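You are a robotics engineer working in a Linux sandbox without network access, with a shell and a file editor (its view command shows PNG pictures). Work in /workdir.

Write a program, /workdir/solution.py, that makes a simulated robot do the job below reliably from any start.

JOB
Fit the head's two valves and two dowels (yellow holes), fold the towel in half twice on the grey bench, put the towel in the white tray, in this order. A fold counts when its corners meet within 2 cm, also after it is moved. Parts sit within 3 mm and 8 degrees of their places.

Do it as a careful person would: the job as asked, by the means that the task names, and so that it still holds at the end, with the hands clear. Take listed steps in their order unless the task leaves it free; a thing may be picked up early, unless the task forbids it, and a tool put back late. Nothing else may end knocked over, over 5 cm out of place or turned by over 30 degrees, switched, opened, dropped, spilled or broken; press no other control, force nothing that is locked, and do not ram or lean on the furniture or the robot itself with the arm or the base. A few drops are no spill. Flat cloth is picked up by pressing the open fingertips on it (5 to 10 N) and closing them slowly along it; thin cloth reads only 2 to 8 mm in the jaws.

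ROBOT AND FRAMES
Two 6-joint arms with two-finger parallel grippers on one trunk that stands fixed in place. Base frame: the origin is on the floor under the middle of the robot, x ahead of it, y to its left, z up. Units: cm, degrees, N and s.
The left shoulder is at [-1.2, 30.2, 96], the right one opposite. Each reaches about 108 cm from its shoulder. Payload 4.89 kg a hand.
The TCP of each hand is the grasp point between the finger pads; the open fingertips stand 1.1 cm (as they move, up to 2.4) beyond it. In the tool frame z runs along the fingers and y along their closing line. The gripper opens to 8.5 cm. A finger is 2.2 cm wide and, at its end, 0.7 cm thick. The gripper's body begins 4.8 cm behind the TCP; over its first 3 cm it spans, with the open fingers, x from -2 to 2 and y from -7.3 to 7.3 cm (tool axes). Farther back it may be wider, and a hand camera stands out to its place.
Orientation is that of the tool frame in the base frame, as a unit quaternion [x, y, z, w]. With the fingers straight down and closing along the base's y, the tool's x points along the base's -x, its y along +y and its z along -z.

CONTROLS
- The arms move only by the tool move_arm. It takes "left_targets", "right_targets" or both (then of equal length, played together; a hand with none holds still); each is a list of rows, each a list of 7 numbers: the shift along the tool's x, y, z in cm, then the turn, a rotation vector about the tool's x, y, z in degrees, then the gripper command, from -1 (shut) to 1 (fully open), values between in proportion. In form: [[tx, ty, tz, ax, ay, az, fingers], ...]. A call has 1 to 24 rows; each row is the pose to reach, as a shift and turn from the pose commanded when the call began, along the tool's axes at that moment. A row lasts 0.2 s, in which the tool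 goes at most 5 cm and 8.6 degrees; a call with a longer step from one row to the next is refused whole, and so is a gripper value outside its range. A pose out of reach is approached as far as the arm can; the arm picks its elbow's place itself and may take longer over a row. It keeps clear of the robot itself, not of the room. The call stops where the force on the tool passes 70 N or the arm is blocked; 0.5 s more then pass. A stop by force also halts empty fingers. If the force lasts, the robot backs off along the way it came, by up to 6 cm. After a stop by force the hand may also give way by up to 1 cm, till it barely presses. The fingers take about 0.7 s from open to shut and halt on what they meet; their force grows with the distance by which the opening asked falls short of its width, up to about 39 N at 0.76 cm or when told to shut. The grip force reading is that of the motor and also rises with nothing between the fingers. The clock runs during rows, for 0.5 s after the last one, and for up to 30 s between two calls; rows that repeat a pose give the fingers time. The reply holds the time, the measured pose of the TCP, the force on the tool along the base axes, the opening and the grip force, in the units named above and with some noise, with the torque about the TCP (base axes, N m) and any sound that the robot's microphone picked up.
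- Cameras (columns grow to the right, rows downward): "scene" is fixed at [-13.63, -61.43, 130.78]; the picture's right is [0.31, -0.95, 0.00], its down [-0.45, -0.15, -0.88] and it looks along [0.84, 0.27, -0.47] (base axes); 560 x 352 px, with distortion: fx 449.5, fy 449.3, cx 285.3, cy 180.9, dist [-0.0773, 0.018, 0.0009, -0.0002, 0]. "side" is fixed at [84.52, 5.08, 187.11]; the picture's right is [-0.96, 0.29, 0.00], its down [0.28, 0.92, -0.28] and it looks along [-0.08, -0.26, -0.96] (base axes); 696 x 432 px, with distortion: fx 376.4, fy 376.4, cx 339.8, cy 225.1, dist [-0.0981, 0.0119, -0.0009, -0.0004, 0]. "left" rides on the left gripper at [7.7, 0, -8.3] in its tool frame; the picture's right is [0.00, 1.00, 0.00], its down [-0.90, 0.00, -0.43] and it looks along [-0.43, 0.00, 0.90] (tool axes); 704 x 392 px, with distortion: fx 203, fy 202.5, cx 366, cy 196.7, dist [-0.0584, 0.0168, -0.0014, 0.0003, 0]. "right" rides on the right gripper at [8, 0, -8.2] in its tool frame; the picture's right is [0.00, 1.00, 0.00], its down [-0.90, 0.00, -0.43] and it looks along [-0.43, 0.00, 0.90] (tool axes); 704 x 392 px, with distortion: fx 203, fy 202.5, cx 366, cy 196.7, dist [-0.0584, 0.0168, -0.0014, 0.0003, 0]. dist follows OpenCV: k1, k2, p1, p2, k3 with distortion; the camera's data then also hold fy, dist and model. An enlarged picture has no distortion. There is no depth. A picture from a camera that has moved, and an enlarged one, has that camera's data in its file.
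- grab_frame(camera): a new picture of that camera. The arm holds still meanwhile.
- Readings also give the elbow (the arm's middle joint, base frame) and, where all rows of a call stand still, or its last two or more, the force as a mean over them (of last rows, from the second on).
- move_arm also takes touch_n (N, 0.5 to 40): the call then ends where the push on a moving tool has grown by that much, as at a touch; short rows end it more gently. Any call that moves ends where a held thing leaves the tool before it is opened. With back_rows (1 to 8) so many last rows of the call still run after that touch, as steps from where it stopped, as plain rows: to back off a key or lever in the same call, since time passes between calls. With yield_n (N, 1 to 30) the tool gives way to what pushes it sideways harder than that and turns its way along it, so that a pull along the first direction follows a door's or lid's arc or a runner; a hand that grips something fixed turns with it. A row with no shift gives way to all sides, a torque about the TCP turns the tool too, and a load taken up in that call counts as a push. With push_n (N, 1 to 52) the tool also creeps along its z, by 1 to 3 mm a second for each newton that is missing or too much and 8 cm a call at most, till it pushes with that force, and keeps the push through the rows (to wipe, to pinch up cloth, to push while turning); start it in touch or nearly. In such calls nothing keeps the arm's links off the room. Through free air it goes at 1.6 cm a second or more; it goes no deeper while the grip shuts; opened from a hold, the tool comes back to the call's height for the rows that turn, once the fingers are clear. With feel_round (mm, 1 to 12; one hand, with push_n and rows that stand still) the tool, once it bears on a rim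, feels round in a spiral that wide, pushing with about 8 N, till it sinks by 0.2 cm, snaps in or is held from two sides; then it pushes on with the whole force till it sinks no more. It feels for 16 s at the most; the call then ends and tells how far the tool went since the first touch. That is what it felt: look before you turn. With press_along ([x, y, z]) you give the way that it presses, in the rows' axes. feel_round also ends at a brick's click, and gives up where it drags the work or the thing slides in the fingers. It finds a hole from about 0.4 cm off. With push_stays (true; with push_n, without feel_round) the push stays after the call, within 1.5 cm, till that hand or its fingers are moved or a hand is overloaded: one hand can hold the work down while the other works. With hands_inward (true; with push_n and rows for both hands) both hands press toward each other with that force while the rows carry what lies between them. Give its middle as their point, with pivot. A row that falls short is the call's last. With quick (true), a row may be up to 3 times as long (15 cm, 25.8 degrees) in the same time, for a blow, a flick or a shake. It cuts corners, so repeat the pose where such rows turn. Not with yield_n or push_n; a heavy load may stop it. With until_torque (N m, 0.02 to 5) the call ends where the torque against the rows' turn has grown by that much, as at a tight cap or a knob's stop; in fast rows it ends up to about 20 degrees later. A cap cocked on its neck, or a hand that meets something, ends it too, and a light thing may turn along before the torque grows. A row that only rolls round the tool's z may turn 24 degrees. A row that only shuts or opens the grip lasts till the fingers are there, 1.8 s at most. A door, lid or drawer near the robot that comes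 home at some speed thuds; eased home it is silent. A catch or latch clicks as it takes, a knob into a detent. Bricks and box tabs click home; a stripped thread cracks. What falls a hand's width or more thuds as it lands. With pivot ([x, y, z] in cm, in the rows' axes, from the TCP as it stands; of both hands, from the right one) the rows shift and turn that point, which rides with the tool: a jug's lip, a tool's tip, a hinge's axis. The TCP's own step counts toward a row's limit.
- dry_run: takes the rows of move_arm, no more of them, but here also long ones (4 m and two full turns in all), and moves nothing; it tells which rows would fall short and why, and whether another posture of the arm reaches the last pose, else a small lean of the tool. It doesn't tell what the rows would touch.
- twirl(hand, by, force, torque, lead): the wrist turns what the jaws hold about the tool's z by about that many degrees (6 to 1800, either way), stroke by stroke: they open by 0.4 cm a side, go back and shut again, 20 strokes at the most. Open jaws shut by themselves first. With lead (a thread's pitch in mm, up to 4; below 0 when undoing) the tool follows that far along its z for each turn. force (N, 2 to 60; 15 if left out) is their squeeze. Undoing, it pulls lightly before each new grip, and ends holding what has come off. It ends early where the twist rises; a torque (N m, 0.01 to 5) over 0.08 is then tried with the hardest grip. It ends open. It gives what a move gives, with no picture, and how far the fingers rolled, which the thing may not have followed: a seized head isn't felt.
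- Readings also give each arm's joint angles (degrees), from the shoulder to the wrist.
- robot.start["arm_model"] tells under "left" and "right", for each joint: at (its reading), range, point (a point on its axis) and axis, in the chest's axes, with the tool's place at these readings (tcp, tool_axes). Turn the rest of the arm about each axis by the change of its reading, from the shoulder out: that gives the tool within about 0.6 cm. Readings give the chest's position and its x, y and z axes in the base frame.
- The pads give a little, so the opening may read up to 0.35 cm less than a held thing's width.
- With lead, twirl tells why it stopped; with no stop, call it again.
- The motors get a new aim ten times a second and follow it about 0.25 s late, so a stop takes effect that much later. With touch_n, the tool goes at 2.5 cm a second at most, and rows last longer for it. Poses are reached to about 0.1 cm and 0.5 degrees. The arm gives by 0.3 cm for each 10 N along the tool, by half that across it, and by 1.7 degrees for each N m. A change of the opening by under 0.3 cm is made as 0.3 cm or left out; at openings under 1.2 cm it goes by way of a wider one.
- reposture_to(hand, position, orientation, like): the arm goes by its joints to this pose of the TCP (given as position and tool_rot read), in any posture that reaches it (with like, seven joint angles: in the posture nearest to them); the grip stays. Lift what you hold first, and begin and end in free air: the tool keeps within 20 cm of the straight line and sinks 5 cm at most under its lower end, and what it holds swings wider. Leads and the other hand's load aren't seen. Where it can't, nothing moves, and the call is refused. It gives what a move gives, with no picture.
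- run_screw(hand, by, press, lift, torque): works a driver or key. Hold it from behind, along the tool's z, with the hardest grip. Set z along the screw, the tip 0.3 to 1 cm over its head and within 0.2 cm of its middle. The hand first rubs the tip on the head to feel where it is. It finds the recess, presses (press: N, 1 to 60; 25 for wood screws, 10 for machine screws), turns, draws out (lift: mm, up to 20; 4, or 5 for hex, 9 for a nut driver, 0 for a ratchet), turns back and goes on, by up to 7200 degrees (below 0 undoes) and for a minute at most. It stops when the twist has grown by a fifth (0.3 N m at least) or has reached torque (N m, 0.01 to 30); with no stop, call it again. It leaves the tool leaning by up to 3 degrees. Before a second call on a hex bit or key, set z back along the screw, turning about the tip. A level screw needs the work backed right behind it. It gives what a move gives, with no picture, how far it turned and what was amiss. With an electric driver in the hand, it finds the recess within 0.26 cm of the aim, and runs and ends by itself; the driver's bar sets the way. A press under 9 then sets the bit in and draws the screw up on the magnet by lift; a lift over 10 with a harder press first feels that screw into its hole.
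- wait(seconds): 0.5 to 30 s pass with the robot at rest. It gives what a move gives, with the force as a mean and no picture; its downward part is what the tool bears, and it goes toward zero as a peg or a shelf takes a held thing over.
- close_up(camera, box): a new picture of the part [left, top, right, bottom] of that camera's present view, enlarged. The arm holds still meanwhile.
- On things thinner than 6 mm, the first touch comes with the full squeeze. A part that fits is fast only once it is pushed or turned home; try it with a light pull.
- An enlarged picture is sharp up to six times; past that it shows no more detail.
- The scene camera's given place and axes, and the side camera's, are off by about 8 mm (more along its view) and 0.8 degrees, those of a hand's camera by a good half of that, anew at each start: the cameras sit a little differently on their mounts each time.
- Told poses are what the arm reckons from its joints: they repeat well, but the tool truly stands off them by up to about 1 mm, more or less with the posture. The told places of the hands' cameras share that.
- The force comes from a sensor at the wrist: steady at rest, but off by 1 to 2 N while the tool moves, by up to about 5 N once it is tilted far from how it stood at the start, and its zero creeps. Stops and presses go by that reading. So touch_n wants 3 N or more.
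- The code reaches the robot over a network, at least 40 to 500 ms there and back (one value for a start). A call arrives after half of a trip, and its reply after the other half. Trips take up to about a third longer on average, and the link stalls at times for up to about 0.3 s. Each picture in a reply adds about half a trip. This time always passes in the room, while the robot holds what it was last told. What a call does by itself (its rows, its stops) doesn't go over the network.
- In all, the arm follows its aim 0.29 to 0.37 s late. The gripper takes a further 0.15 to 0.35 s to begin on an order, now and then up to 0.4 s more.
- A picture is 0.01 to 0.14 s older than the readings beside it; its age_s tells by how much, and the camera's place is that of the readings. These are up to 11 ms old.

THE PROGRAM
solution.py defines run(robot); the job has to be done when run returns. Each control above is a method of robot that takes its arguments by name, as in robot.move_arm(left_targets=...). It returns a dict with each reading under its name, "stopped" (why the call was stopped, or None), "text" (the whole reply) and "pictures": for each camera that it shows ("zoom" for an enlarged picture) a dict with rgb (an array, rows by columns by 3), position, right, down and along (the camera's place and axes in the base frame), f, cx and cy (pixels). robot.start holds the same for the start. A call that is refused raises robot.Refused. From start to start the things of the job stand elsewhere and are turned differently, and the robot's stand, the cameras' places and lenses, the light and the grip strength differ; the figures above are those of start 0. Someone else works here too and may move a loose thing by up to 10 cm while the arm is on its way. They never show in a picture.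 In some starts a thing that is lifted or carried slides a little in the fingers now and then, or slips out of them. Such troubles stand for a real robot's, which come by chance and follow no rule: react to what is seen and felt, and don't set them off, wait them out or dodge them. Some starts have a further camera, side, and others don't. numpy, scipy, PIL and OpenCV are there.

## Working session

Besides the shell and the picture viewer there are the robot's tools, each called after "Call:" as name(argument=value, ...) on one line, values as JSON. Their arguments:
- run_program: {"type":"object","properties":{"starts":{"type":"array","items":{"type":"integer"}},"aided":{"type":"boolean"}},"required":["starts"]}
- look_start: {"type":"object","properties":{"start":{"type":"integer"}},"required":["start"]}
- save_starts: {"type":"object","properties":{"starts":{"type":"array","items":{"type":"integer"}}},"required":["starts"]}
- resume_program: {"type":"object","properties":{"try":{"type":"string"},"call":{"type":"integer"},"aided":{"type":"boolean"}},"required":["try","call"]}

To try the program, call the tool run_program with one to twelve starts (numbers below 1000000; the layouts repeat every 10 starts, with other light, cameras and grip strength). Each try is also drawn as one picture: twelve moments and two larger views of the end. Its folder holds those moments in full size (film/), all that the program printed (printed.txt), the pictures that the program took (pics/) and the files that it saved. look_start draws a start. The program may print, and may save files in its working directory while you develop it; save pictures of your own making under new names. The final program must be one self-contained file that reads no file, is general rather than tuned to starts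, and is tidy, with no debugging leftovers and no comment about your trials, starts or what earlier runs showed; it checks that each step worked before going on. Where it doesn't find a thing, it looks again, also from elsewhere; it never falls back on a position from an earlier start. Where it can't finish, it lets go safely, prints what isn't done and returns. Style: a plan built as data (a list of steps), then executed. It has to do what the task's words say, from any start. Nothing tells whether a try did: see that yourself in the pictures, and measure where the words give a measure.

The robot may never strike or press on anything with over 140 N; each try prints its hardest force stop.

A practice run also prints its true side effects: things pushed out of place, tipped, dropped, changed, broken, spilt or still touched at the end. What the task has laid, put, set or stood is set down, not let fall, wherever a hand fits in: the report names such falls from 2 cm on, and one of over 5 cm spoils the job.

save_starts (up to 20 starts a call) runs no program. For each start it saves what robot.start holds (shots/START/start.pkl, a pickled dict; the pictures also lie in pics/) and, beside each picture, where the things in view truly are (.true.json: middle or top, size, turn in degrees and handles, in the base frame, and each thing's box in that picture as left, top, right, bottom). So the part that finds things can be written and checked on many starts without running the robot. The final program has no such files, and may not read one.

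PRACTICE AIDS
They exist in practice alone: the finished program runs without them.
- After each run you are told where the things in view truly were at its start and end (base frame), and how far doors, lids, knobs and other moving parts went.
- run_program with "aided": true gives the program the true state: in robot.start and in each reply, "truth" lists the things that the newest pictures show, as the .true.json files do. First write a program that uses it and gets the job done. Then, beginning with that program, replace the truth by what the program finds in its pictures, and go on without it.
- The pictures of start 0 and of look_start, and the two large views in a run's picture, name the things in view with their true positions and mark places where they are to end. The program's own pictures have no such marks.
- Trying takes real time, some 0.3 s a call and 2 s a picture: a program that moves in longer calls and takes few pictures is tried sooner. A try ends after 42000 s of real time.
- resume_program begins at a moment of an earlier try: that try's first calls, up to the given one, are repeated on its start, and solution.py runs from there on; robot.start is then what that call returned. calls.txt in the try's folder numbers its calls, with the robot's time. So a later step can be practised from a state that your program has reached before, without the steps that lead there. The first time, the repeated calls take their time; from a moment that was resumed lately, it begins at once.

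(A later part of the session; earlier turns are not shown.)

```bash
cd /workdir && cat src/52_boxes.py src/54_parts.py src/56_scene.py
```

```text
# ---------------------------------------------------------------- finding the block and the tray

BENCH_LOW, BENCH_HIGH = np.array([57.3, -74.5]), np.array([109.6, 16.8])
BLOCK_SIZE, TRAY_SIZE = (14.0, 5.0, 3.6), (28.0, 21.5, 2.8)


def warmth(view):
    """How much redder than the picture's greys each pixel is: wood is warm, the towel is cold."""
    image = view.smooth(0.7) + 3
    ratio = np.log(image[..., 0] / image[..., 2])
    greys = ratio[(np.abs(ratio) < 0.3) & (image[..., 1] > 25)]
    return ratio - np.float32(np.percentile(greys, 30) if len(greys) else 0)


def woodness(view):
    return np.clip((warmth(view) - 0.42) / 0.12, -1, 1) * view.open_part()


def blueness(view):
    return np.clip((-warmth(view) - 0.3) / 0.1, -1, 1) * view.open_part()


def whiteness(view):
    shade, free = np.log(view.smooth(0.7).min(axis=2) + 3), view.open_part()
    chart = Chart(BENCH_LOW, BENCH_HIGH, 1)
    on_bench = chart.draw(view, shade, BENCH)[chart.draw(view, free * (np.abs(warmth(view)) < 0.4), BENCH) > 0.99]
    if len(on_bench) < 50:
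        return 0 * free
    return np.clip((shade - np.float32(np.percentile(on_bench, 45)) - 0.25) / 0.1, -1, 1) * free


def find_box(views, likeness, size):
    """The box of this size on the bench whose outline best encloses what looks like it, or None."""
    marks = [likeness(view) for view in views]
    chart = Chart(BENCH_LOW - 3, BENCH_HIGH - [0, 10], 3)
    drawn = np.array([chart.draw(view, mark, BENCH + size[2]) for view, mark in zip(views, marks)])
    agreed = (drawn.sum(axis=0) > 0.3 * np.abs(drawn).sum(axis=0) + 0.1).astype(np.uint8)
    lines = outlines(cv2.morphologyEx(agreed, cv2.MORPH_OPEN, np.ones((7, 7), np.uint8)))
    if not lines or cv2.contourArea(lines[0]) < 0.3 * size[0] * size[1] * chart.scale ** 2:
        return None
    middle, _, yaw = cv2.minAreaRect(chart.place(lines[0]).astype(np.float32))
    sums = [np.cumsum(np.pad(mark, 1), axis=1) for mark in marks]

    def box(values):
        return Box((*values[:2], BENCH + size[2] / 2), size, values[2])

    def enclosed(values):
        total = 0.0
        for view, running in zip(views, sums):
            hull = cv2.convexHull(view.project(box(values).corners()).astype(np.float32))[:, 0] + [0.5, 1]
            line = np.vstack([np.linspace(a, b, 40) for a, b in zip(hull, np.roll(hull, -1, axis=0))])
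            along = ndimage.map_coordinates(running, ((line[1:] + line[:-1]) / 2).T[::-1], order=1, mode="nearest")
            total += along @ np.diff(line[:, 1])
        return total

    fits = [climb(enclosed, (*middle, yaw + quarter), (0.6, 0.6, 3.0)) for quarter in (0, 90)]
    return box(max(fits, key=lambda fit: fit[1])[0])


def find_tray(views):
    tray = find_box(views, whiteness, TRAY_SIZE)
    for blur in (0.4, 0.15) if tray else ():
        tray, _ = Edges(views, tray.middle, blur, None).fit(
            lambda values: Tray((*values[:2], BENCH + TRAY_SIZE[2] / 2), TRAY_SIZE, values[2]),
            (*tray.middle[:2], tray.yaw), (2 * blur, 2 * blur, 4 * blur))
    return tray


def find_heap(views):
    """A box round all that is blue."""
    chart = Chart(BENCH_LOW, BENCH_HIGH, 2)
    votes = sum(chart.draw(view, blueness(view), BENCH + 1) for view in views)
    lines = outlines(votes > 0.5)
    if not lines:
        raise Setback("the towel is not to be seen")
    middle, size, yaw = cv2.minAreaRect(chart.place(lines[0]).astype(np.float32))
    return Box((*middle, BENCH + 2.0), (*size, 4.0), yaw)


# ---------------------------------------------------------------- finding valves and dowels

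Kind = namedtuple("Kind", "name length top_radius radius shank sunk")
BIG_VALVE = Kind("big valve", 7.8, 1.365, 0.275, 1.5, 5.15)
SMALL_VALVE = Kind("small valve", 7.8, 1.165, 0.275, 1.35, 5.2)
DOWEL = Kind("dowel", 2.0, 0.45, 0.45, 0.1, 0.8)
VALVES = (BIG_VALVE, SMALL_VALVE)


class Part:
    """A valve or a dowel: the middle of its upper end and the way from there to its tip."""

    def __init__(self, kind, top, axis):
        self.kind, self.top, self.axis = kind, np.asarray(top, float), unit(axis)
        self.middle, self.tip = self.at(kind.length / 2), self.at(kind.length)

    @classmethod
    def lying(cls, kind, place, yaw, level=BENCH):
        """The part as it rests on its side, on its tip or on the bench's front edge."""
        way = heading(yaw)
        borne = np.clip((place[0] - BENCH_LOW[0] - 0.2) / max(-way[0], 1e-3), 3.0, 7.7)
        slope = (kind.top_radius - kind.radius) / borne
        return cls(kind, at_height(place, level + kind.top_radius), way - slope * UP)

    def at(self, depth):
        return self.top + np.multiply.outer(depth, self.axis)

    def carried(self, start, end):
        """The part after the hand that holds it has gone from one pose to another."""
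        change = axes_of(end) @ axes_of(start).T
        return Part(self.kind, end[:3] + change @ (self.top - start[:3]), change @ self.axis)

    def across(self, eye):
        side = unit(cross(self.axis, self.middle - eye))
        return side, cross(side, self.axis)

    def spheres(self):
        kind, (side, far) = self.kind, self.across(self.middle + [1.0, 2.0, 9.0])
        ring = circle(np.zeros(3), kind.top_radius - kind.radius, 10)[:, :2] @ [side, far]
        points = np.vstack([self.at(np.arange(0.3, kind.length, 0.6)), self.at(0.2) + ring])
        return np.c_[points, np.full(len(points), kind.radius)]

    def edges(self, eye):
        """For the shank, the top and the tip, points on the edges that show from the eye and their directions."""
        kind, (side, far) = self.kind, self.across(eye)
        shank = self.at(np.linspace(kind.shank, kind.length - 0.2, 10))
        outward, around = COMPASS @ [side, far], COMPASS @ [far, -side]
        end = slice(3, 10) if (self.tip - eye) @ self.axis < 0 else slice(15, 22)
        return [(np.vstack([shank + kind.radius * side, shank - kind.radius * side]), self.axis),
                (self.at(0.02) + kind.top_radius * outward, around),
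                (self.tip + 0.95 * kind.radius * outward[end], around[end])]


COMPASS = circle(np.zeros(3), 1.0, 24)[:, :2]


def edge_field(shade, sigma, free):
    """For each pixel the cosine and sine of twice its gradient's angle, faded where it is weak, and whether it counts."""
    right, down = (cv2.Sobel(shade, -1, *order) * (sigma / 8) for order in ((1, 0), (0, 1)))
    weight = free / ((right ** 2 + down ** 2).mean(axis=2) + 0.015 ** 2)
    return np.dstack([(right ** 2 - down ** 2).mean(axis=2) * weight, (2 * right * down).mean(axis=2) * weight, free])


class Edges:
    """The edges in some views, at a blur in cm as seen at a place; weights tell how much a thing's edges count."""

    def __init__(self, views, place, blur, weights=(1.0, 1.0, 0.2)):
        self.views, self.weights, self.fields = views, weights, []
        for view in views:
            sigma = max(0.8, blur * view.focal[0] / length(place - view.place))
            self.fields.append(edge_field(np.log(view.smooth(sigma) + 12), sigma, view.open_part()))

    def agreement(self, thing):
        """How well each of a thing's edges shows, from -1 to 1."""
        sums = []
        for view, field in zip(self.views, self.fields):
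            edges = thing.edges(view.place)
            points = np.vstack([points for points, _ in edges])
            x, y = (view.project(np.vstack([points + 0.02 * way for points, way in edges])) - view.project(points)).T
            values = view.sample(field, points)
            match = (values[:, 0] * (y * y - x * x) - values[:, 1] * 2 * x * y) / (x * x + y * y + 1e-12)
            firsts = np.cumsum([0] + [len(points) for points, _ in edges[:-1]])
            sums.append(np.add.reduceat([match, values[:, 2] + 0.3 / len(self.views)], firsts, axis=1))
        return np.divide(*np.sum(sums, axis=0))

    def score(self, thing):
        agreement = self.agreement(thing)
        weights = np.ones(len(agreement)) if self.weights is None else np.array(self.weights)
        return (2 * np.average(agreement, weights=weights) + agreement[weights >= 1].min()) / 3

    def fit(self, make, start, steps):
        values, score = climb(lambda values: self.score(make(values)), start, steps)
        return make(values), score

    def fit_lying(self, part, step):
        level = part.top[2] - part.kind.top_radius
        return self.fit(lambda values: Part.lying(part.kind, values, values[2], level),
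                        (*part.top[:2], bearing(part.axis)), (step, step, 120 * step / part.kind.length))

    def fit_standing(self, part, step):
        return self.fit(lambda values: Part(part.kind, at_height(values, part.top[2]), -UP), part.top[:2], (step, step))


def shanks(views, kind, level, support, count=24):
    """The middles and bearings of pairs of edges on a level surface that look like the shank of this kind."""
    chart = Chart(BENCH_LOW - [6, 2], BENCH_HIGH, 8)
    field = np.zeros(3)
    for view in views:
        shade = chart.draw(view, np.log(view.smooth(0.6) + 12), level + 0.6)
        free = ndimage.binary_erosion(chart.draw(view, view.open_part(), level + 0.6) > 0.99, iterations=2)
        field = field + edge_field(cv2.GaussianBlur(shade, (0, 0), 0.6), 1.0, free)
    field = field[..., :2] / (field[..., 2:] + 0.7)
    offsets, span = Chart((-9, -9), (9.1, 9.1), chart.scale).places, 0.85 * (kind.length - kind.shank)
    answers, yaws = [], np.arange(0, 180, 4.0)
    for yaw in yaws:
        match = (field @ heading(-2 * yaw)[:2]).astype(np.float32)
        along, off = np.abs(offsets @ heading(yaw)[:2]), offsets @ heading(yaw + 90)[:2]
        course = (along < span / 2) - 0.6 * (np.abs(along - span / 2 - 2.5 - span / 4) < span / 4)
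        lines = [np.exp(-((off - side * 0.9 * kind.radius) / 0.12) ** 2) * course for side in (-1, 1)]
        answers.append(np.minimum(*(cv2.filter2D(match, -1, line / line.clip(0).sum(), borderType=cv2.BORDER_CONSTANT)
                                    for line in lines)))
    best, found = np.max(answers, axis=0), []
    if support:
        best[support.distance(at_height(chart.places, BENCH + 0.2)) > 0] = 0
    while len(found) < count and best.max() > 0.1:
        cell = np.unravel_index(best.argmax(), best.shape)
        found.append((chart.places[cell], yaws[np.argmax([answer[cell] for answer in answers])]))
        best[np.linalg.norm(chart.places - chart.places[cell], axis=-1) < 0.6 * span] = 0
    return found


def find_lying(views, kind, level, support=None):
    """The parts like this kind that may lie on a level surface, with their scores, best first."""
    found = []
    edges = Edges(views, at_height((BENCH_LOW + BENCH_HIGH) / 2, level), 0.1)
    for middle, yaw in shanks(views, kind, level, support):
        guesses = [Part.lying(kind, middle - share * kind.length * heading(way)[:2], way, level)
                   for way in (yaw, yaw + 180) for share in np.arange(0.3, 0.9, 0.03)]
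        part, score = edges.fit_lying(max(guesses, key=edges.score), 0.2)
        if np.all((BENCH_LOW + 0.3 < part.top[:2]) & (part.top[:2] < BENCH_HIGH - 0.3)):
            found.append((part, score))
    distinct = []
    for part, score in sorted(found, key=lambda fit: -fit[1]):
        if all(Spheres(other.spheres()).distance(part.spheres()[:, :3]).min() > 0.1 for other, _ in distinct):
            distinct.append((part, score))
    return distinct


# ---------------------------------------------------------------- the scene

ROOM = {"bench": Box.spanning((*BENCH_LOW, 0), (*BENCH_HIGH, BENCH)),
        "side wall": Box.spanning((-50, -100, 0), (130, -75, 250)),
        "back wall": Box.spanning((110, -100, 0), (130, 100, 250)),
        "shelf": Box.spanning((69.7, 20, 0), (115, 120, 200))}
REST = {LEFT: make_pose((42, 20, 100)), RIGHT: make_pose((50, -50, 105))}
LOOKOUTS = np.array([(58, -52, 104, 15, 0, 0), (66, -64, 100, 0, -18, 90), (88, -64, 100, 12, -18, 90),
                     (88, -38, 104, 12, 0, 0), (74, -22, 106, 10, 5, 0), (74, -52, 104, 0, -10, 0)], float)
RING_VIEWS = ((28, (25, 0), 0, (0, -0.2)), (20, (25, 0), 0, (0.6, -0.3)), (20, (25, 0), 0, (-0.6, -0.3)),
              (20, (5, 15), 70, (0, -0.2)), (20, (5, -15), -70, (0, -0.2)), (19, (-8, 0), 0, (0, -0.45)))
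PEGS = [(along, across, 3.8) for along in (-4.8, 4.8) for across in (-1.7, 1.7)]


class Scene:
    """What has been seen of the things on the bench."""

    def __init__(self, rig):
        self.rig, self.head, self.views = rig, None, []
        self.loose, self.fitted, self.in_fingers = [], {}, None
        self.towel, self.folds, self.facing, self.spreads = None, None, 180, 0
        rig.obstacles.update(ROOM)

    def held(self):
        """The part in the right hand, where it is now."""
        return self.in_fingers and self.in_fingers[0].carried(self.in_fingers[1], self.rig.pose(RIGHT))

    def note_held(self, part):
        pose = self.rig.pose(RIGHT)
        self.in_fingers = part and (part, pose)
        spheres = part.spheres() if part else np.zeros((0, 4))
        self.rig.arms[RIGHT].load = np.c_[(spheres[:, :3] - pose[:3]) @ axes_of(pose), spheres[:, 3]]

    def overview(self, pose):
        self.rig.travel(RIGHT, pose, opening=0.0)
        lens = self.rig.lens(RIGHT, pose)
        box = [*(lens.centre - [1.0, 0.9] * lens.focal), *(lens.centre + [1.0, 0.22] * lens.focal)]
        reply = self.rig.call("close_up", camera=RIGHT, box=[max(int(v), 0) for v in box])
        return self.rig.view(RIGHT, reply["pictures"]["zoom"])

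    def note_head(self, head):
        self.head = head
        self.rig.obstacles.update(head.boxes())
        for bore, kind in self.fitted.items():
            self.rig.obstacles[bore] = Spheres(self.seated(kind, bore).spheres())

    def seated(self, kind, bore):
        return Part(kind, self.head.mouth(bore) + (kind.length - kind.sunk) * UP, -UP)

    def calibrate(self):
        """Finds the head, and from several views of its rings how the right camera sits on its hand."""
        rig = self.rig
        pair = next(filter(None, (ring_pair(yellow_rings(self.overview(pose)), 1.0) for pose in LOOKOUTS)), None)
        if pair is None:
            raise Setback("the head's yellow holes are not to be seen")
        holes = np.array([centre for centre, _ in pair])
        middle, views = holes.mean(axis=0), []
        rig.obstacles["head"] = Box(middle - 5 * UP, (26, 26, 10))
        for distance, lean, yaw, off_axis in RING_VIEWS:
            pose = rig.facing(RIGHT, middle, distance, lean, yaw, off_axis)
            if rig.clearance(RIGHT, pose, 0.0) > 1.0:
                rig.travel(RIGHT, pose)
                views.append(rig.zoom(RIGHT, middle, 6.2))
        holes, rig.mounts[RIGHT] = fit_rings(views, holes)
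        self.note_head(Head.seen_in([View(view.picture, rig.mounts[RIGHT]) for view in views], holes))

    def follow_head(self):
        """Checks that the head is where it was, and looks for it if it is not. Gives the view that shows it."""
        rig = self.rig
        view = rig.zoom(RIGHT, self.head.middle, 6.2)
        head = self.head.followed(view)
        for pose in [rig.facing(RIGHT, self.head.middle, 30, (0, 0), 0, (0, -0.4)), *LOOKOUTS]:
            if head:
                break
            pair = ring_pair(yellow_rings(self.overview(pose)), 0.5)
            if pair:
                holes = at_height([centre for centre, _ in pair], self.head.middle[2])
                view = rig.inspect(RIGHT, circle(holes.mean(axis=0), 5.0, 4), 24, -UP)
                head = Head.seen_in([view], holes).followed(view)
        if not head:
            raise Setback("the head is not to be seen")
        self.note_head(head)
        return view

    def look_round(self):
        """Looks over the bench from several sides."""
        if self.head is None:
            self.calibrate()
        self.views = [self.overview(pose) for pose in LOOKOUTS]
        self.follow_head()
        return self.views

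    def survey(self):
        """Notes what stands on the bench and is in the arms' way."""
        obstacles = self.rig.obstacles
        self.look_round()
        views = self.views_past("head", "pipe")
        block, tray = find_box(views, woodness, BLOCK_SIZE), find_tray(views)
        if block is None or tray is None:
            raise Setback("the block or the tray is not to be seen")
        obstacles.update(block=block, tray=tray, towel=find_heap(views))
        edges = Edges(views, block.middle, 0.06)
        fits = [edges.fit_standing(Part(DOWEL, block.middle + block.axes @ peg, -UP), 0.15) for peg in PEGS]
        self.loose = [part for part, score in sorted(fits, key=lambda fit: -fit[1]) if score > 0.27]

    def views_past(self, *names):
        """The views of the last survey with these things blotted out."""
        hidden = [self.rig.obstacles[name].corners(0.1) for name in names]
        return [View(view.picture, self.rig.mounts[RIGHT], view.hidden + hidden) for view in self.views]

    def lying(self, kind):
        """The parts of about this kind that the last survey shows on the bench, best first."""
        found = find_lying(self.views_past("head", "pipe", "towel", "block", "tray"), kind, BENCH)
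        for part, score in found[:4]:
            note("guess", part, score)
        return [part for part, score in found[:4] if score > 0.25]

    def strayed(self, kind):
        """The parts of about this kind that the last survey shows on top of other things."""
        for name, level in (("tray", BENCH + Tray.FLOOR), ("head", DECK), ("block", BENCH + BLOCK_SIZE[2])):
            for part, score in find_lying(self.views, kind, level, self.rig.obstacles[name])[:2]:
                if score > 0.3:
                    yield part

    def avoid_all_but(self, part):
        self.loose = [other for other in self.loose if length(other.middle - part.middle) > 1.5]
        self.rig.obstacles["loose"] = Spheres(np.vstack([np.zeros((1, 4)), *(other.spheres() for other in self.loose)]))
```

```bash
cd /workdir && cat src/60_fitting.py src/90_plan.py
```

```text
# ---------------------------------------------------------------- fitting valves and dowels

Hold = namedtuple("Hold", "slant swing depth side")
STEM_SLANT = 55
HOVER = 3.5
FOR_MOVING_ONLY = 10.0


def width_at(part, hold):
    return 2 * (part.kind.top_radius if hold.depth < part.kind.shank else part.kind.radius)


def jaw_for(part, hold):
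    return width_at(part, hold) + 0.75


def stands(part):
    return part.axis[2] < -0.9


def hold_pose(part, hold):
    """The pose in which the fingers close on a part, and how far they reach past its axis.

    They meet it at a depth under its top and at a slant to its axis, swung about that axis,
    with the camera on the side of its top (1) or of its tip (-1).
    """
    inward = heading(0) if stands(part) else unit(part.axis * part.axis[2] - UP)
    inward = turn(hold.swing * part.axis) @ inward
    cos, sin, _ = heading(hold.slant)
    along, outward = cos * part.axis + sin * inward, hold.side * (cos * inward - sin * part.axis)
    axes = np.c_[outward, cross(along, outward), along]
    place = part.at(hold.depth)
    floor = part.tip[2] if stands(part) else part.top[2] - part.kind.top_radius
    lowest = place[2] - np.abs(axes[2, :2]) @ [1.1, jaw_for(part, hold) / 2 + 0.68]
    bite = min(0.3, (floor + 0.06 - lowest) / along[2])
    return pose_from(place + bite * along, axes), bite


def holds_for(part):
    """Ways to hold a part, each with its cost."""
    if stands(part):
        return [(0.04 * slant + 0.3 * (side < 0), Hold(slant, swing, 0.35 - 0.012 * slant, side))
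                for slant in (0, 8, 16, 24, 32) for swing in range(0, 360, 15) for side in (1, -1)]
    if part.kind == DOWEL:
        return [(0.05 * abs(swing), Hold(50, swing, 0.0, 1)) for swing in (0, 10, -10)]
    holds = [(0.03 * abs(swing), Hold(STEM_SLANT, swing, part.kind.shank + 1.4, 1)) for swing in (0, 8, -8, 16, -16)]
    for slant, swing, side in itertools.product(range(52, 125, 6), range(-40, 41, 4), (1, -1)):
        cost = FOR_MOVING_ONLY + 0.02 * abs(swing) + 0.01 * abs(slant - 82) + 0.5 * (side < 0)
        holds += [(cost + 0.2 * farther, Hold(slant, swing, 4.1 - 0.02 * slant + farther, side)) for farther in (0, 1, 2, 3.5)]
        holds += [(cost + 1.0, Hold(slant, swing, at_rim, side)) for at_rim in (-0.4, 0.5)]
    return holds


def best_hold(rig, part):
    """The cheapest hold for which the hand has room, with its cost."""
    arm, things, best = rig.arms[RIGHT], rig.surroundings(RIGHT, ["bench"]), (np.inf, None)
    for cost, hold in sorted(holds_for(part)):
        if cost + 0.3 > best[0]:
            break
        (pose, bite), jaw = hold_pose(part, hold), jaw_for(part, hold)
        if bite < (0.25 if hold.depth < part.kind.shank else 0.15 - 0.6 * abs(heading(hold.slant)[0])):
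            continue
        pose = arm.unwound(pose)
        room = min(arm.clearance(shifted(pose, rise * UP), jaw, things) for rise in (0.0, HOVER))
        if room > 0.05 and arm.clearance(pose, jaw, [ROOM["bench"]]) > -0.1:
            best = min(best, (cost + 0.5 / min(room, 1.5) + 0.002 * abs(pose[5]), hold), key=lambda pair: pair[0])
    return best


def bringing(pose, held, goal, spin):
    """The pose at which the held part lies like the goal, with the hand turned by spin about the vertical."""
    axis = turn(spin * UP) @ held.axis
    change = turn(angle_between(axis, goal.axis) * unit(cross(axis, goal.axis))) @ turn(spin * UP)
    return pose_from(goal.tip + change @ (pose[:3] - held.tip), change @ axes_of(pose))


def measured(views, part, kinds):
    """The part as close views show it, and how well they show it."""
    for blur, slides in ((0.1, (0.0, -0.5, 0.5)), (0.035, (0.0,))):
        edges = Edges(views, part.middle, blur)
        if stands(part):
            part, score = edges.fit_standing(part, 2 * blur)
            continue
        starts = [Part(kind, at_height(part.at(slide), part.top[2] + kind.top_radius - part.kind.top_radius), part.axis)
                  for kind in kinds for slide in slides]
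        part, score = max((edges.fit_lying(start, 2 * blur) for start in starts),
                          key=lambda fit: fit[1] + 0.2 * fit[0].kind.top_radius)
    return part, score


def single_out(scene, guesses, kinds):
    """The first of the guessed parts that close views confirm, and those views."""
    for guess in guesses:
        views = []
        for wish in ((0.25, 0.0, -1.0), 0.6 * guess.axis - UP):
            views.append(scene.rig.inspect(RIGHT, guess.spheres()[::2, :3], 24, wish, views))
        part, score = measured(views, guess, kinds)
        note("close", part, score)
        scene.avoid_all_but(guess)
        if score > 0.36:
            return part, views
    raise Setback("no part is where one seemed to be")


def check_held(scene):
    """Makes sure that the part is still in the fingers, and sees whether it has slid in them."""
    rig, part = scene.rig, scene.held()
    if rig.opening(RIGHT) < 2 * part.kind.radius - 0.25:
        raise Setback(f"the {part.kind.name} is not in the fingers")
    pose = rig.pose(RIGHT)
    axes, view = axes_of(pose), rig.zoom(RIGHT, part.at(1.0), 2.2)

    def slid(values):
        change = turn(10 * values[3] * axes[:, 1])
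        return Part(part.kind, pose[:3] + change @ (part.top - pose[:3]) + axes @ values[:3], change @ part.axis)

    values = np.zeros(4)
    for blur in (0.08, 0.03):
        edges = Edges([view], part.top, blur, (0.0, 1.0, 0.4))
        values, score = climb(lambda v: edges.score(slid(v)) - 0.1 * length(v), values, np.full(4, 2 * blur))
    _, unmoved = climb(lambda v: edges.score(slid([*v, 0.0])) - 3.0 * length(v) ** 2, np.zeros(3), np.full(3, 0.04))
    note("in hand", part, score, unmoved, values, edges.agreement(slid(values)))
    if score > unmoved + 0.12:
        scene.note_held(slid(values * [1, 0, 1, 1]))
        note("SLID", scene.held())


def pick(scene, part, views, kinds):
    """Takes a part up. Tells whether it can be fitted as it is held."""
    rig = scene.rig
    cost, hold = best_hold(rig, part)
    note("hold", None, cost, hold)
    if hold is None:
        raise Setback(f"the hand has no room at the {part.kind.name}")
    rig.travel(RIGHT, shifted(hold_pose(part, hold)[0], HOVER * UP), opening=jaw_for(part, hold))
    view = rig.zoom(RIGHT, part.at(1.5), 1.5 + 0.3 * part.kind.length)
    seen, _ = measured([view, *views], part, kinds)
    shown = Edges([view], seen.middle, 0.07).agreement(seen)[:2].max()
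    note("last", seen, shown)
    if shown < 0.25:
        raise Setback(f"the {part.kind.name} has moved")
    if seen.kind != part.kind:
        return pick(scene, seen, [view, *views], [seen.kind])
    part, (pose, _) = seen, hold_pose(seen, hold)
    rig.move(RIGHT, shifted(pose, 2.5 * UP), pose, step=0.4, touch_n=4)
    if length(rig.pose(RIGHT)[:3] - pose[:3]) > 0.3:
        raise Setback(f"something is in the way at the {part.kind.name}")
    note("down", None, rig.pose(RIGHT) - pose, rig.force(RIGHT))
    if abs(rig.grip(RIGHT, 0.0) - width_at(part, hold)) > 0.3:
        note("missed", None, rig.opening(RIGHT))
        rig.grip(RIGHT, jaw_for(part, hold))
        raise Setback(f"the fingers missed the {part.kind.name}")
    pose = rig.pose(RIGHT)
    between_pads = np.eye(3) - np.outer(*[axes_of(pose)[:, 1]] * 2)
    scene.note_held(Part(part.kind, pose[:3] + between_pads @ (part.top - pose[:3]), between_pads @ part.axis))
    rig.shift(RIGHT, HOVER * UP, step=0.4)
    check_held(scene)
    return hold.slant == STEM_SLANT


def let_go(scene, gap, away):
    rig = scene.rig
    rig.grip(RIGHT, rig.opening(RIGHT) + gap)
    scene.note_held(None)
    clear = shifted(rig.pose(RIGHT), away)
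    if rig.move(RIGHT, clear, step=0.4):
        rig.move(RIGHT, clear, step=0.4)


def free_place(scene):
    """Where and how the held part can be laid so that the hand can take it as it has to for fitting."""
    rig, arm, held = scene.rig, scene.rig.arms[RIGHT], scene.held()
    things = rig.surroundings(RIGHT, ["bench"])
    places = at_height(Chart(BENCH_LOW + 9, BENCH_HIGH - 9, 1 / 3).places.reshape(-1, 2), BENCH + 1)
    rooms = np.min([thing.distance(places) for thing in things], axis=0)
    order = np.argsort(np.linalg.norm(places - held.middle, axis=1) - 5 * np.minimum(rooms, 10.0))
    for needed, k, spin in itertools.product((1.8, 0.7), order[rooms[order] > 5.0], sorted(range(-180, 180, 30), key=abs)):
        yaw = bearing(held.axis) + spin
        goal, *rolled = [Part.lying(held.kind, places[k] - held.kind.length / 2 * heading(yaw + roll), yaw + roll)
                         for roll in (0, -12, 12)]
        poses = [bringing(rig.pose(RIGHT), held, goal, spin)]
        poses += [hold_pose(part, Hold(STEM_SLANT, 0, part.kind.shank + 1.4, 1))[0] for part in rolled]
        if all(arm.clearance(arm.unwound(shifted(pose, rise * UP)), rig.opening(RIGHT) + 0.8, things) > needed
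               for pose in poses for rise in (0.0, HOVER)):
            return goal, poses[0]
    raise Setback(f"there is no free place for the {held.kind.name}")


def lay_aside(scene):
    rig = scene.rig
    goal, pose = free_place(scene)
    rig.travel(RIGHT, shifted(pose, HOVER * UP))
    check_held(scene)
    rig.move(RIGHT, bringing(rig.pose(RIGHT), scene.held(), goal, 0.0), step=0.3, touch_n=4)
    note("laid", goal, rig.pose(RIGHT) - pose)
    let_go(scene, 0.8, HOVER * UP)
    return goal


def upright_over(scene, bore, spin=0.0):
    """The pose at which the held part stands with its tip at the mouth of a bore."""
    held = scene.held()
    goal = Part(held.kind, scene.head.mouth(bore) + held.kind.length * UP, -UP)
    return scene.rig.arms[RIGHT].unwound(bringing(scene.rig.pose(RIGHT), held, goal, spin))


def approach(scene, bore, rise):
    """Brings the held part upright near its bore, with the yellow holes in view."""
    rig = scene.rig
    outward = unit(at_height(scene.head.mouth(bore) - scene.head.middle, 0.0))
    choices = []
    for spin in range(-180, 180, 10):
        pose = upright_over(scene, bore, spin)
        camera_side = unit(at_height(axes_of(pose)[:, 0], 0.0))
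        lookout = shifted(pose, rise + 1.5 * UP - 4.5 * camera_side)
        if min(rig.clearance(RIGHT, np.r_[end[:5], end[5] + turned], 1.5, ["head", "pipe", *scene.fitted])
               for end in (shifted(pose, -2 * UP), lookout) for turned in (-6, 6)) > 1.5:
            wished = 1.0 if scene.held().kind in VALVES else -0.5
            choices.append((abs(camera_side @ outward - wished) + 0.003 * abs(pose[5]), lookout))
    lookout = rig.first_free(RIGHT, choices, 1.0, 1.0)
    rig.travel(RIGHT, lookout)
    scene.follow_head()
    if length(rig.pose(RIGHT)[:3] - lookout[:3]) > 1.0:
        raise Setback("the head has moved")
    check_held(scene)


def find_bore(rig, pose, depth, push):
    """Feels for a bore's mouth with the held part's tip, round the pose at which it should be there."""
    down = [float(v) for v in -rig.tool(RIGHT)[1][2]]
    for attempt, width in enumerate((3, 3, 3, 4, 6)):
        aim = shifted(pose, 0.1 * bool(attempt) * heading(120 * attempt))
        rig.move(RIGHT, shifted(aim, 0.3 * UP), step=0.3)
        rig.move(RIGHT, shifted(aim, -1.5 * depth * UP), step=0.12, touch_n=4)
        note("touch", None, rig.pose(RIGHT) - pose, rig.force(RIGHT))
        for manner in ({"yield_n": 2}, {"feel_round": width}):
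            if rig.pose(RIGHT)[2] > pose[2] - depth:
                rig.stand(RIGHT, 8, press_along=down, push_n=push, **manner)
                note("felt", None, rig.pose(RIGHT) - pose, rig.force(RIGHT))
        if rig.pose(RIGHT)[2] < pose[2] - depth:
            return True
        rig.shift(RIGHT, (pose[2] + 0.3 - rig.pose(RIGHT)[2]) * UP, step=0.3)
    return False


def insert(scene, bore):
    """Sets the held part into its bore and lets go of it."""
    rig, kind = scene.rig, scene.held().kind
    rise = (DECK + 2.0 - scene.head.mouth(bore)[2]) * UP
    approach(scene, bore, rise)
    pose = upright_over(scene, bore)
    if rig.move(RIGHT, shifted(pose, rise), step=1.5) or rig.move(RIGHT, shifted(pose, 0.6 * UP), step=0.5, touch_n=4):
        raise Setback(f"the {kind.name} did not get to its bore")
    if not find_bore(rig, pose, *((0.9, 7) if kind in VALVES else (0.3, 16))):
        rig.move(RIGHT, shifted(pose, rise), step=0.5)
        raise Setback(f"the {kind.name} did not find its bore")
    let_go(scene, 0.4, -5.0 * axes_of(pose)[:, 2])
    rig.shift(RIGHT, 3.0 * UP)
    scene.fitted[bore] = kind
    scene.note_head(scene.head)


def set_valve(scene):
    kinds = [kind for kind in VALVES if kind not in scene.fitted.values()]
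    if scene.held():
        guesses = [lay_aside(scene)]
    else:
        scene.survey()
        lying = scene.lying(kinds[-1])
        scene.loose += lying[:len(kinds)]
        guesses = itertools.chain(lying, scene.strayed(kinds[-1]))
    for _ in range(3):
        if pick(scene, *single_out(scene, guesses, kinds), kinds):
            return insert(scene, "big guide" if scene.held().kind == BIG_VALVE else "small guide")
        guesses = [lay_aside(scene)]
    raise Setback("the valve cannot be held as it has to be")


def set_dowel(scene):
    if not scene.held():
        scene.survey()
        guesses = scene.loose or itertools.chain(scene.lying(DOWEL), scene.strayed(DOWEL))
        pick(scene, *single_out(scene, guesses, [DOWEL]), [DOWEL])
    insert(scene, next(bore for bore in ("first hole", "second hole") if bore not in scene.fitted))


def shows_seated(scene, bore):
    """Whether a close view shows the rim of the part in this bore where it belongs."""
    scene.rig.inspect(RIGHT, circle(scene.head.middle, 4.5, 4), 22, -UP)
    view = scene.follow_head()
    part = scene.seated(scene.fitted[bore], bore)
    note("seat", part, Edges([view], part.top, 0.04).agreement(part))
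    return Edges([view], part.top, 0.04).agreement(part)[1] > 0.3


def press_home(scene):
    """Presses on the part last set in with the shut fingertips, and checks that it is down at its place."""
    rig, (bore, kind) = scene.rig, list(scene.fitted.items())[-1]
    forces = (8,) if kind in VALVES else (15, 30, 48)
    if not shows_seated(scene, bore):
        forces = (5,) + forces
    top = scene.seated(kind, bore).top
    if kind in VALVES:
        top = top + 0.2 * unit(at_height(scene.head.middle - top, 0.0))
    above = make_pose(at_height(top, DECK + 4.5), yaw=wrap(2 * bearing(scene.head.middle - top) + 180) / 2)
    rig.travel(RIGHT, above, opening=0.0)
    rig.move(RIGHT, np.r_[top - 0.5 * UP, above[3:]], step=0.25, touch_n=4)
    for force in (*forces, 3):
        if -0.3 < rig.pose(RIGHT)[2] - top[2] < 0.75:
            rig.stand(RIGHT, 9, push_n=force, yield_n=2)
        note("pressed", None, rig.pose(RIGHT)[2] - top[2], rig.force(RIGHT))
    proud = rig.pose(RIGHT)[2] - top[2]
    rig.move(RIGHT, above, step=1.0)
    if abs(proud) > 0.2 or not shows_seated(scene, bore):
        before = scene.head.middle
        if shows_seated(scene, bore) and 0 < proud < 0.75 or length(scene.head.middle - before) > 0.3:
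            raise Setback(f"the {kind.name} is not yet home")
        del scene.fitted[bore], rig.obstacles[bore]
        raise Undone(f"the {kind.name} is not in its bore")


def back_off(scene):
    """Gets the right hand clear of the work after a setback."""
    rig, held = scene.rig, scene.held()
    rig.stand(RIGHT, 3)
    if held and rig.opening(RIGHT) < 2 * held.kind.radius - 0.25:
        scene.note_held(None)
    for _ in range(4):
        if rig.clearance(RIGHT, rig.pose(RIGHT), rig.opening(RIGHT), ["side wall"]) < 1.5:
            rig.shift(RIGHT, 2.5 * UP, step=0.5)


# ---------------------------------------------------------------- the plan

Step = namedtuple("Step", "name action recovery tries")
PLAN = [Step("set the first valve into its guide", set_valve, back_off, 6),
        Step("press the first valve home", press_home, back_off, 5),
        Step("set the second valve into its guide", set_valve, back_off, 6),
        Step("press the second valve home", press_home, back_off, 5),
        Step("set the first dowel into its hole", set_dowel, back_off, 6),
        Step("press the first dowel home", press_home, back_off, 5),
        Step("set the second dowel into its hole", set_dowel, back_off, 6),
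        Step("press the second dowel home", press_home, back_off, 5),
        Step("spread the towel", spread, put_towel_down, 16),
        Step("fold the towel in half", functools.partial(fold, folds=0), put_towel_down, 14),
        Step("fold the towel in half again", functools.partial(fold, folds=1), put_towel_down, 10),
        Step("put the towel in the tray", stow, put_towel_down, 7)]


def attempt(scene, name, action):
    """Runs an action, and gives what went wrong in it, or None."""
    try:
        action(scene)
    except (Setback, scene.rig.robot.Refused, ValueError, LookupError, cv2.error) as setback:
        print(f"{name}: {setback}")
        note("SETBACK", None, repr(setback), trace(setback))
        return setback
    return None


def execute(scene, plan):
    """Goes through the steps, again where one fails and back where one is undone. Gives those that are not done."""
    index, tries = 0, [step.tries for step in plan]
    while index < len(plan) and tries[index] > 0:
        step = plan[index]
        tries[index] -= 1
        note("STEP " + step.name)
        setback = attempt(scene, step.name, step.action)
        if setback is None:
            index += 1
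            continue
        index -= isinstance(setback, Undone)
        for _ in range(3):
            if attempt(scene, "get clear", step.recovery) is None:
                break
    return plan[index:]


def rest(scene):
    """Lays down a part that is still in the fingers, and takes the hands away from the bench."""
    if scene.held():
        lay_aside(scene)
    for hand, pose in REST.items():
        scene.rig.travel(hand, pose)


def run(robot):
    scene = Scene(Rig(robot))
    attempt(scene, "make room", lambda scene: scene.rig.travel(LEFT, REST[LEFT]))
    left_over = execute(scene, PLAN)
    attempt(scene, "clear the hands", rest)
    for step in left_over:
        print("not done:", step.name)
```

```bash
cd /workdir && cat dev/dbg.py dev/e35.py dev/e36.py dev/lg.sh build.sh dev/ed.py; cut -c1-220 runs/052_start26/log.txt | tail -40
```

```text
# ---- development hooks
import pickle, time
ARM_MODEL={'left': {'at': [31.33, 24.16, 0.0, 69.09, 93.24, 90.09, 31.34], 'range': [[-170.0, 170.0], [-95.0, 112.0], [0.0, 0.0], [2.0, 164.0], [-66.0, 273.0], [-170.0, 170.0], [-175.0, 175.0]], 'point': [[6.0, 42.0, 0.0], [-1.18, 30.21, 0.0], [-1.18, 30.21, 0.0], [20.5, 32.36, 38.78], [53.93, 12.01, 36.55], [47.32, 1.16, 36.55], [55.87, -4.03, 26.55]], 'axis': [[0.0, 0.0, -1.0], [0.52, 0.8542, 0.0], [0.0, 0.0, 0.0], [0.52, 0.8542, 0.0], [-0.52, -0.8542, 0.0], [0.8542, -0.52, -0.0003], [-0.0006, -0.0015, 1.0]], 'slides': [False, False, False, False, False, False, False], 'tcp': [55.88, -4.01, 12.34], 'tool_axes': [[-1.0, -0.0001, -0.0006], [-0.0001, 1.0, 0.0015], [0.0006, 0.0015, -1.0]]}, 'right': {'at': [-38.17, -15.92, 0.0, 119.69, 103.8, 89.96, -38.13], 'range': [[-170.0, 170.0], [-95.0, 112.0], [0.0, 0.0], [2.0, 164.0], [-66.0, 273.0], [-170.0, 170.0], [-175.0, 175.0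]], 'point': [[6.0, -42.0, 0.0], [14.53, -31.15, 0.0], [14.53, -31.15, 0.0], [-2.73, -34.25, 40.87], [27.2, -57.78, 31.54], [35.05, -47.79, 31.54], [42.92, -53.97, 21.55]], 'axis': [[0.0, 0.0, 1.0], [0.618, 0.7862, 0.0], [0.0, 0.0, 0.0], [0.618, 0.7862, 0.0], [-0.618, -0.7862, 0.0], [-0.7862, 0.618, -0.0006], [0.0009, 0.0001, -1.0]], 'slides': [False, False, False, False, False, False, False], 'tcp': [42.93, -53.97, 7.34], 'tool_axes': [[-1.0, 0.0007, -0.0009], [0.0007, 1.0, 0.0001], [0.0009, 0.0001, -1.0]]}}
def P(*a): print(*[np.round(x,2).tolist() if isinstance(x,(np.ndarray,float,np.floating)) else x for x in a],flush=True)
def tru(rig,name):
    return [t for t in (rig.truth or []) if t['name']==name]
_call=Rig.call
def _c(self,control,**k):
    r=_call(self,control,**k)
    if r.get('truth'): self.truth=r['truth']
    self.ncall=getattr(self,'ncall',0)+1
    known=('stopped','text','truth','pictures','time_s','chest position','chest axes')
    extra={a:b for a,b in r.items() if a not in known and not a.startswith(('left_','right_')) and 'joints allow' not in a and not a.startswith('stopped')}
    if control=='move_arm' and (extra or (r['stopped'] and 'as much as was asked' not in r['stopped'])): L('   [%d]'%self.ncall,str(r['stopped'])[:110],str(extra)[:200])
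    return r
Rig.call=_c; Rig.truth=None
_view=Rig.view
def _v(self,camera,picture):
    v=_view(self,camera,picture)
    p={a:b for a,b in picture.items() if a!='rgb'}
    pickle.dump(dict(picture=p,mount=self.mounts.get(camera,np.zeros(6)),hidden=v.hidden,truth=self.truth,camera=camera,poses={h:self.pose(h) for h in self.arms},openings={h:self.opening(h) for h in self.arms}),open('v%03d.pkl'%self.ncall,'wb'))
    return v
Rig.view=_v
RIGS=[]
_init=Rig.__init__
def _i(self,robot):
    _init(self,robot); RIGS.append(self); self.truth=robot.start.get('truth')
Rig.__init__=_i
LOG=open('log.txt','w')
def _r(x):
    if isinstance(x,(np.ndarray,float,np.floating)): return np.round(x,2).tolist()
    if isinstance(x,dict): return {k:_r(v) for k,v in x.items()}
    if isinstance(x,(list,tuple)): return [_r(v) for v in x]
    return x
def L(*a): print(*[_r(x) for x in a],file=LOG,flush=True)
def note(tag,part=None,*a):
    rig=RIGS[-1]; extra=[]
    if isinstance(part,Part):
        extra=[part.kind.name]
        ts=[t for t in rig.truth or [] if 'lapped' in t['name'] or 'dowel' in t['name']]
        if ts:
            t=min(ts,key=lambda t:length(part.middle-t['centre'])); extra+=['<',t['name'][:5],part.middle-t['centre'],'tilt',t['tilt'],round(angle_between(part.axis,-UP)),'>']
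        else: extra+=[part.middle]
    elif part is not None: extra=[part]
    L(getattr(rig,'ncall',0),'%.0fs'%rig.state['time_s'],tag,*extra,*a)
PLAN=PLAN[:8]
PLAN=PLAN[:8]+few(PLAN[8:],4,2,2,2)
#!/bin/sh
# lg.sh RUN [pattern]
for d in /workdir/runs/$1*; do echo "== $(basename $d)"; grep -E "${2:-TOWEL|hem|pull|tips|SETBACK|corners|pinched|packet|tray \[|refound|no room|   \[}" $d/log.txt | tr -d "[]'" | sed 's/, /,/g' | cut -c1-${W:-170}; done
#!/bin/sh
# build.sh        -> final program;  build.sh eN -> experiment with hooks
cd /workdir
if [ -z "$1" ]; then cat src/*.py > solution.py; else cat src/*.py dev/dbg.py dev/common.py dev/$1.py > solution.py; fi
python3 -m py_compile solution.py
def sub(f,a,b):
    f='/workdir/'+f; s=open(f).read(); assert a in s,(f,a); open(f,'w').write(s.replace(a,b,1))
def swap(f,start,end,b):
    f='/workdir/'+f; s=open(f).read(); i=s.index(start); j=s.index(end,i+1) if end else len(s); open(f,'w').write(s[:i]+b+s[j:])
198 369s close small valve < dowel [15.52, -1.98, -3.88] tilt 0 83 > 0.27
202 380s close small valve < big l [30.54, 2.55, -3.68] tilt 0 83 > 0.24
206 386s close small valve < dowel [35.73, 2.01, -3.48] tilt 0 83 > 0.18
210 396s close small valve < big l [1.94, -2.94, 5.95] tilt 0 83 > 0.31
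214 401s close small valve < big l [-6.68, -3.85, 5.95] tilt 0 83 > 0.33
214 401s SETBACK Setback('no part is where one seemed to be') 
215 405s STEP set the second valve into its guide
228 423s guess small valve < dowel [36.94, -5.57, -3.88] tilt 0 83 > 0.32
228 423s guess small valve < dowel [26.08, -2.4, -3.88] tilt 0 83 > 0.2
228 423s guess small valve < dowel [32.86, -2.56, -3.88] tilt 0 83 > 0.19
228 423s guess small valve < dowel [2.01, 10.35, -3.88] tilt 0 83 > 0.18
232 436s close small valve < dowel [37.19, -6.1, -3.88] tilt 0 83 > 0.24
236 446s close small valve < dowel [35.28, 2.15, -3.48] tilt 0 83 > 0.22
240 451s close small valve < big l [30.67, 2.65, -3.68] tilt 0 83 > 0.27
244 461s close small valve < big l [-7.81, -1.1, 5.95] tilt 0 83 > 0.33
248 466s close small valve < big l [-6.76, -3.82, 5.95] tilt 0 83 > 0.33
248 466s SETBACK Setback('no part is where one seemed to be') 
249 470s STEP set the second valve into its guide
262 488s guess small valve < dowel [35.83, -2.13, -3.88] tilt 0 83 > 0.28
262 488s guess small valve < big l [38.13, 49.97, -4.08] tilt 0 83 > 0.2
262 488s guess small valve < dowel [37.28, -5.65, -3.88] tilt 0 83 > 0.18
262 488s guess small valve < dowel [25.93, -2.38, -3.88] tilt 0 83 > 0.18
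266 501s close small valve < dowel [36.88, -1.89, -3.88] tilt 0 83 > 0.23
270 511s close small valve < dowel [35.36, 1.95, -3.48] tilt 0 83 > 0.22
274 517s close small valve < big l [30.63, 2.41, -3.68] tilt 0 83 > 0.22
278 527s close small valve < big l [-7.48, -4.89, 5.95] tilt 0 83 > 0.26
278 527s SETBACK Setback('no part is where one seemed to be') 
279 532s STEP set the second valve into its guide
292 548s guess small valve < dowel [36.86, -5.49, -3.88] tilt 0 83 > 0.33
292 548s guess small valve < big l [37.69, 54.86, -4.08] tilt 0 83 > 0.27
292 548s guess small valve < dowel [-11.13, -1.85, -4.52] tilt 0 74 > 0.25
292 548s guess small valve < dowel [35.62, -2.55, -3.88] tilt 0 83 > 0.22
296 561s close small valve < dowel [37.29, -5.79, -3.88] tilt 0 83 > 0.24
301 572s close small valve < big l [38.23, 55.08, -4.08] tilt 0 83 > 0.22
305 582s close small valve < dowel [-11.0, -2.39, -4.33] tilt 0 77 > 0.28
309 592s close small valve < big l [30.63, 2.38, -3.68] tilt 0 83 > 0.22
313 598s close small valve < dowel [35.18, 2.15, -3.48] tilt 0 83 > 0.31
317 608s close small valve < big l [5.28, -4.31, 5.95] tilt 0 83 > 0.16
321 613s close small valve < big l [-6.6, -3.83, 5.95] tilt 0 83 > 0.24
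321 613s SETBACK Setback('no part is where one seemed to be') 
```

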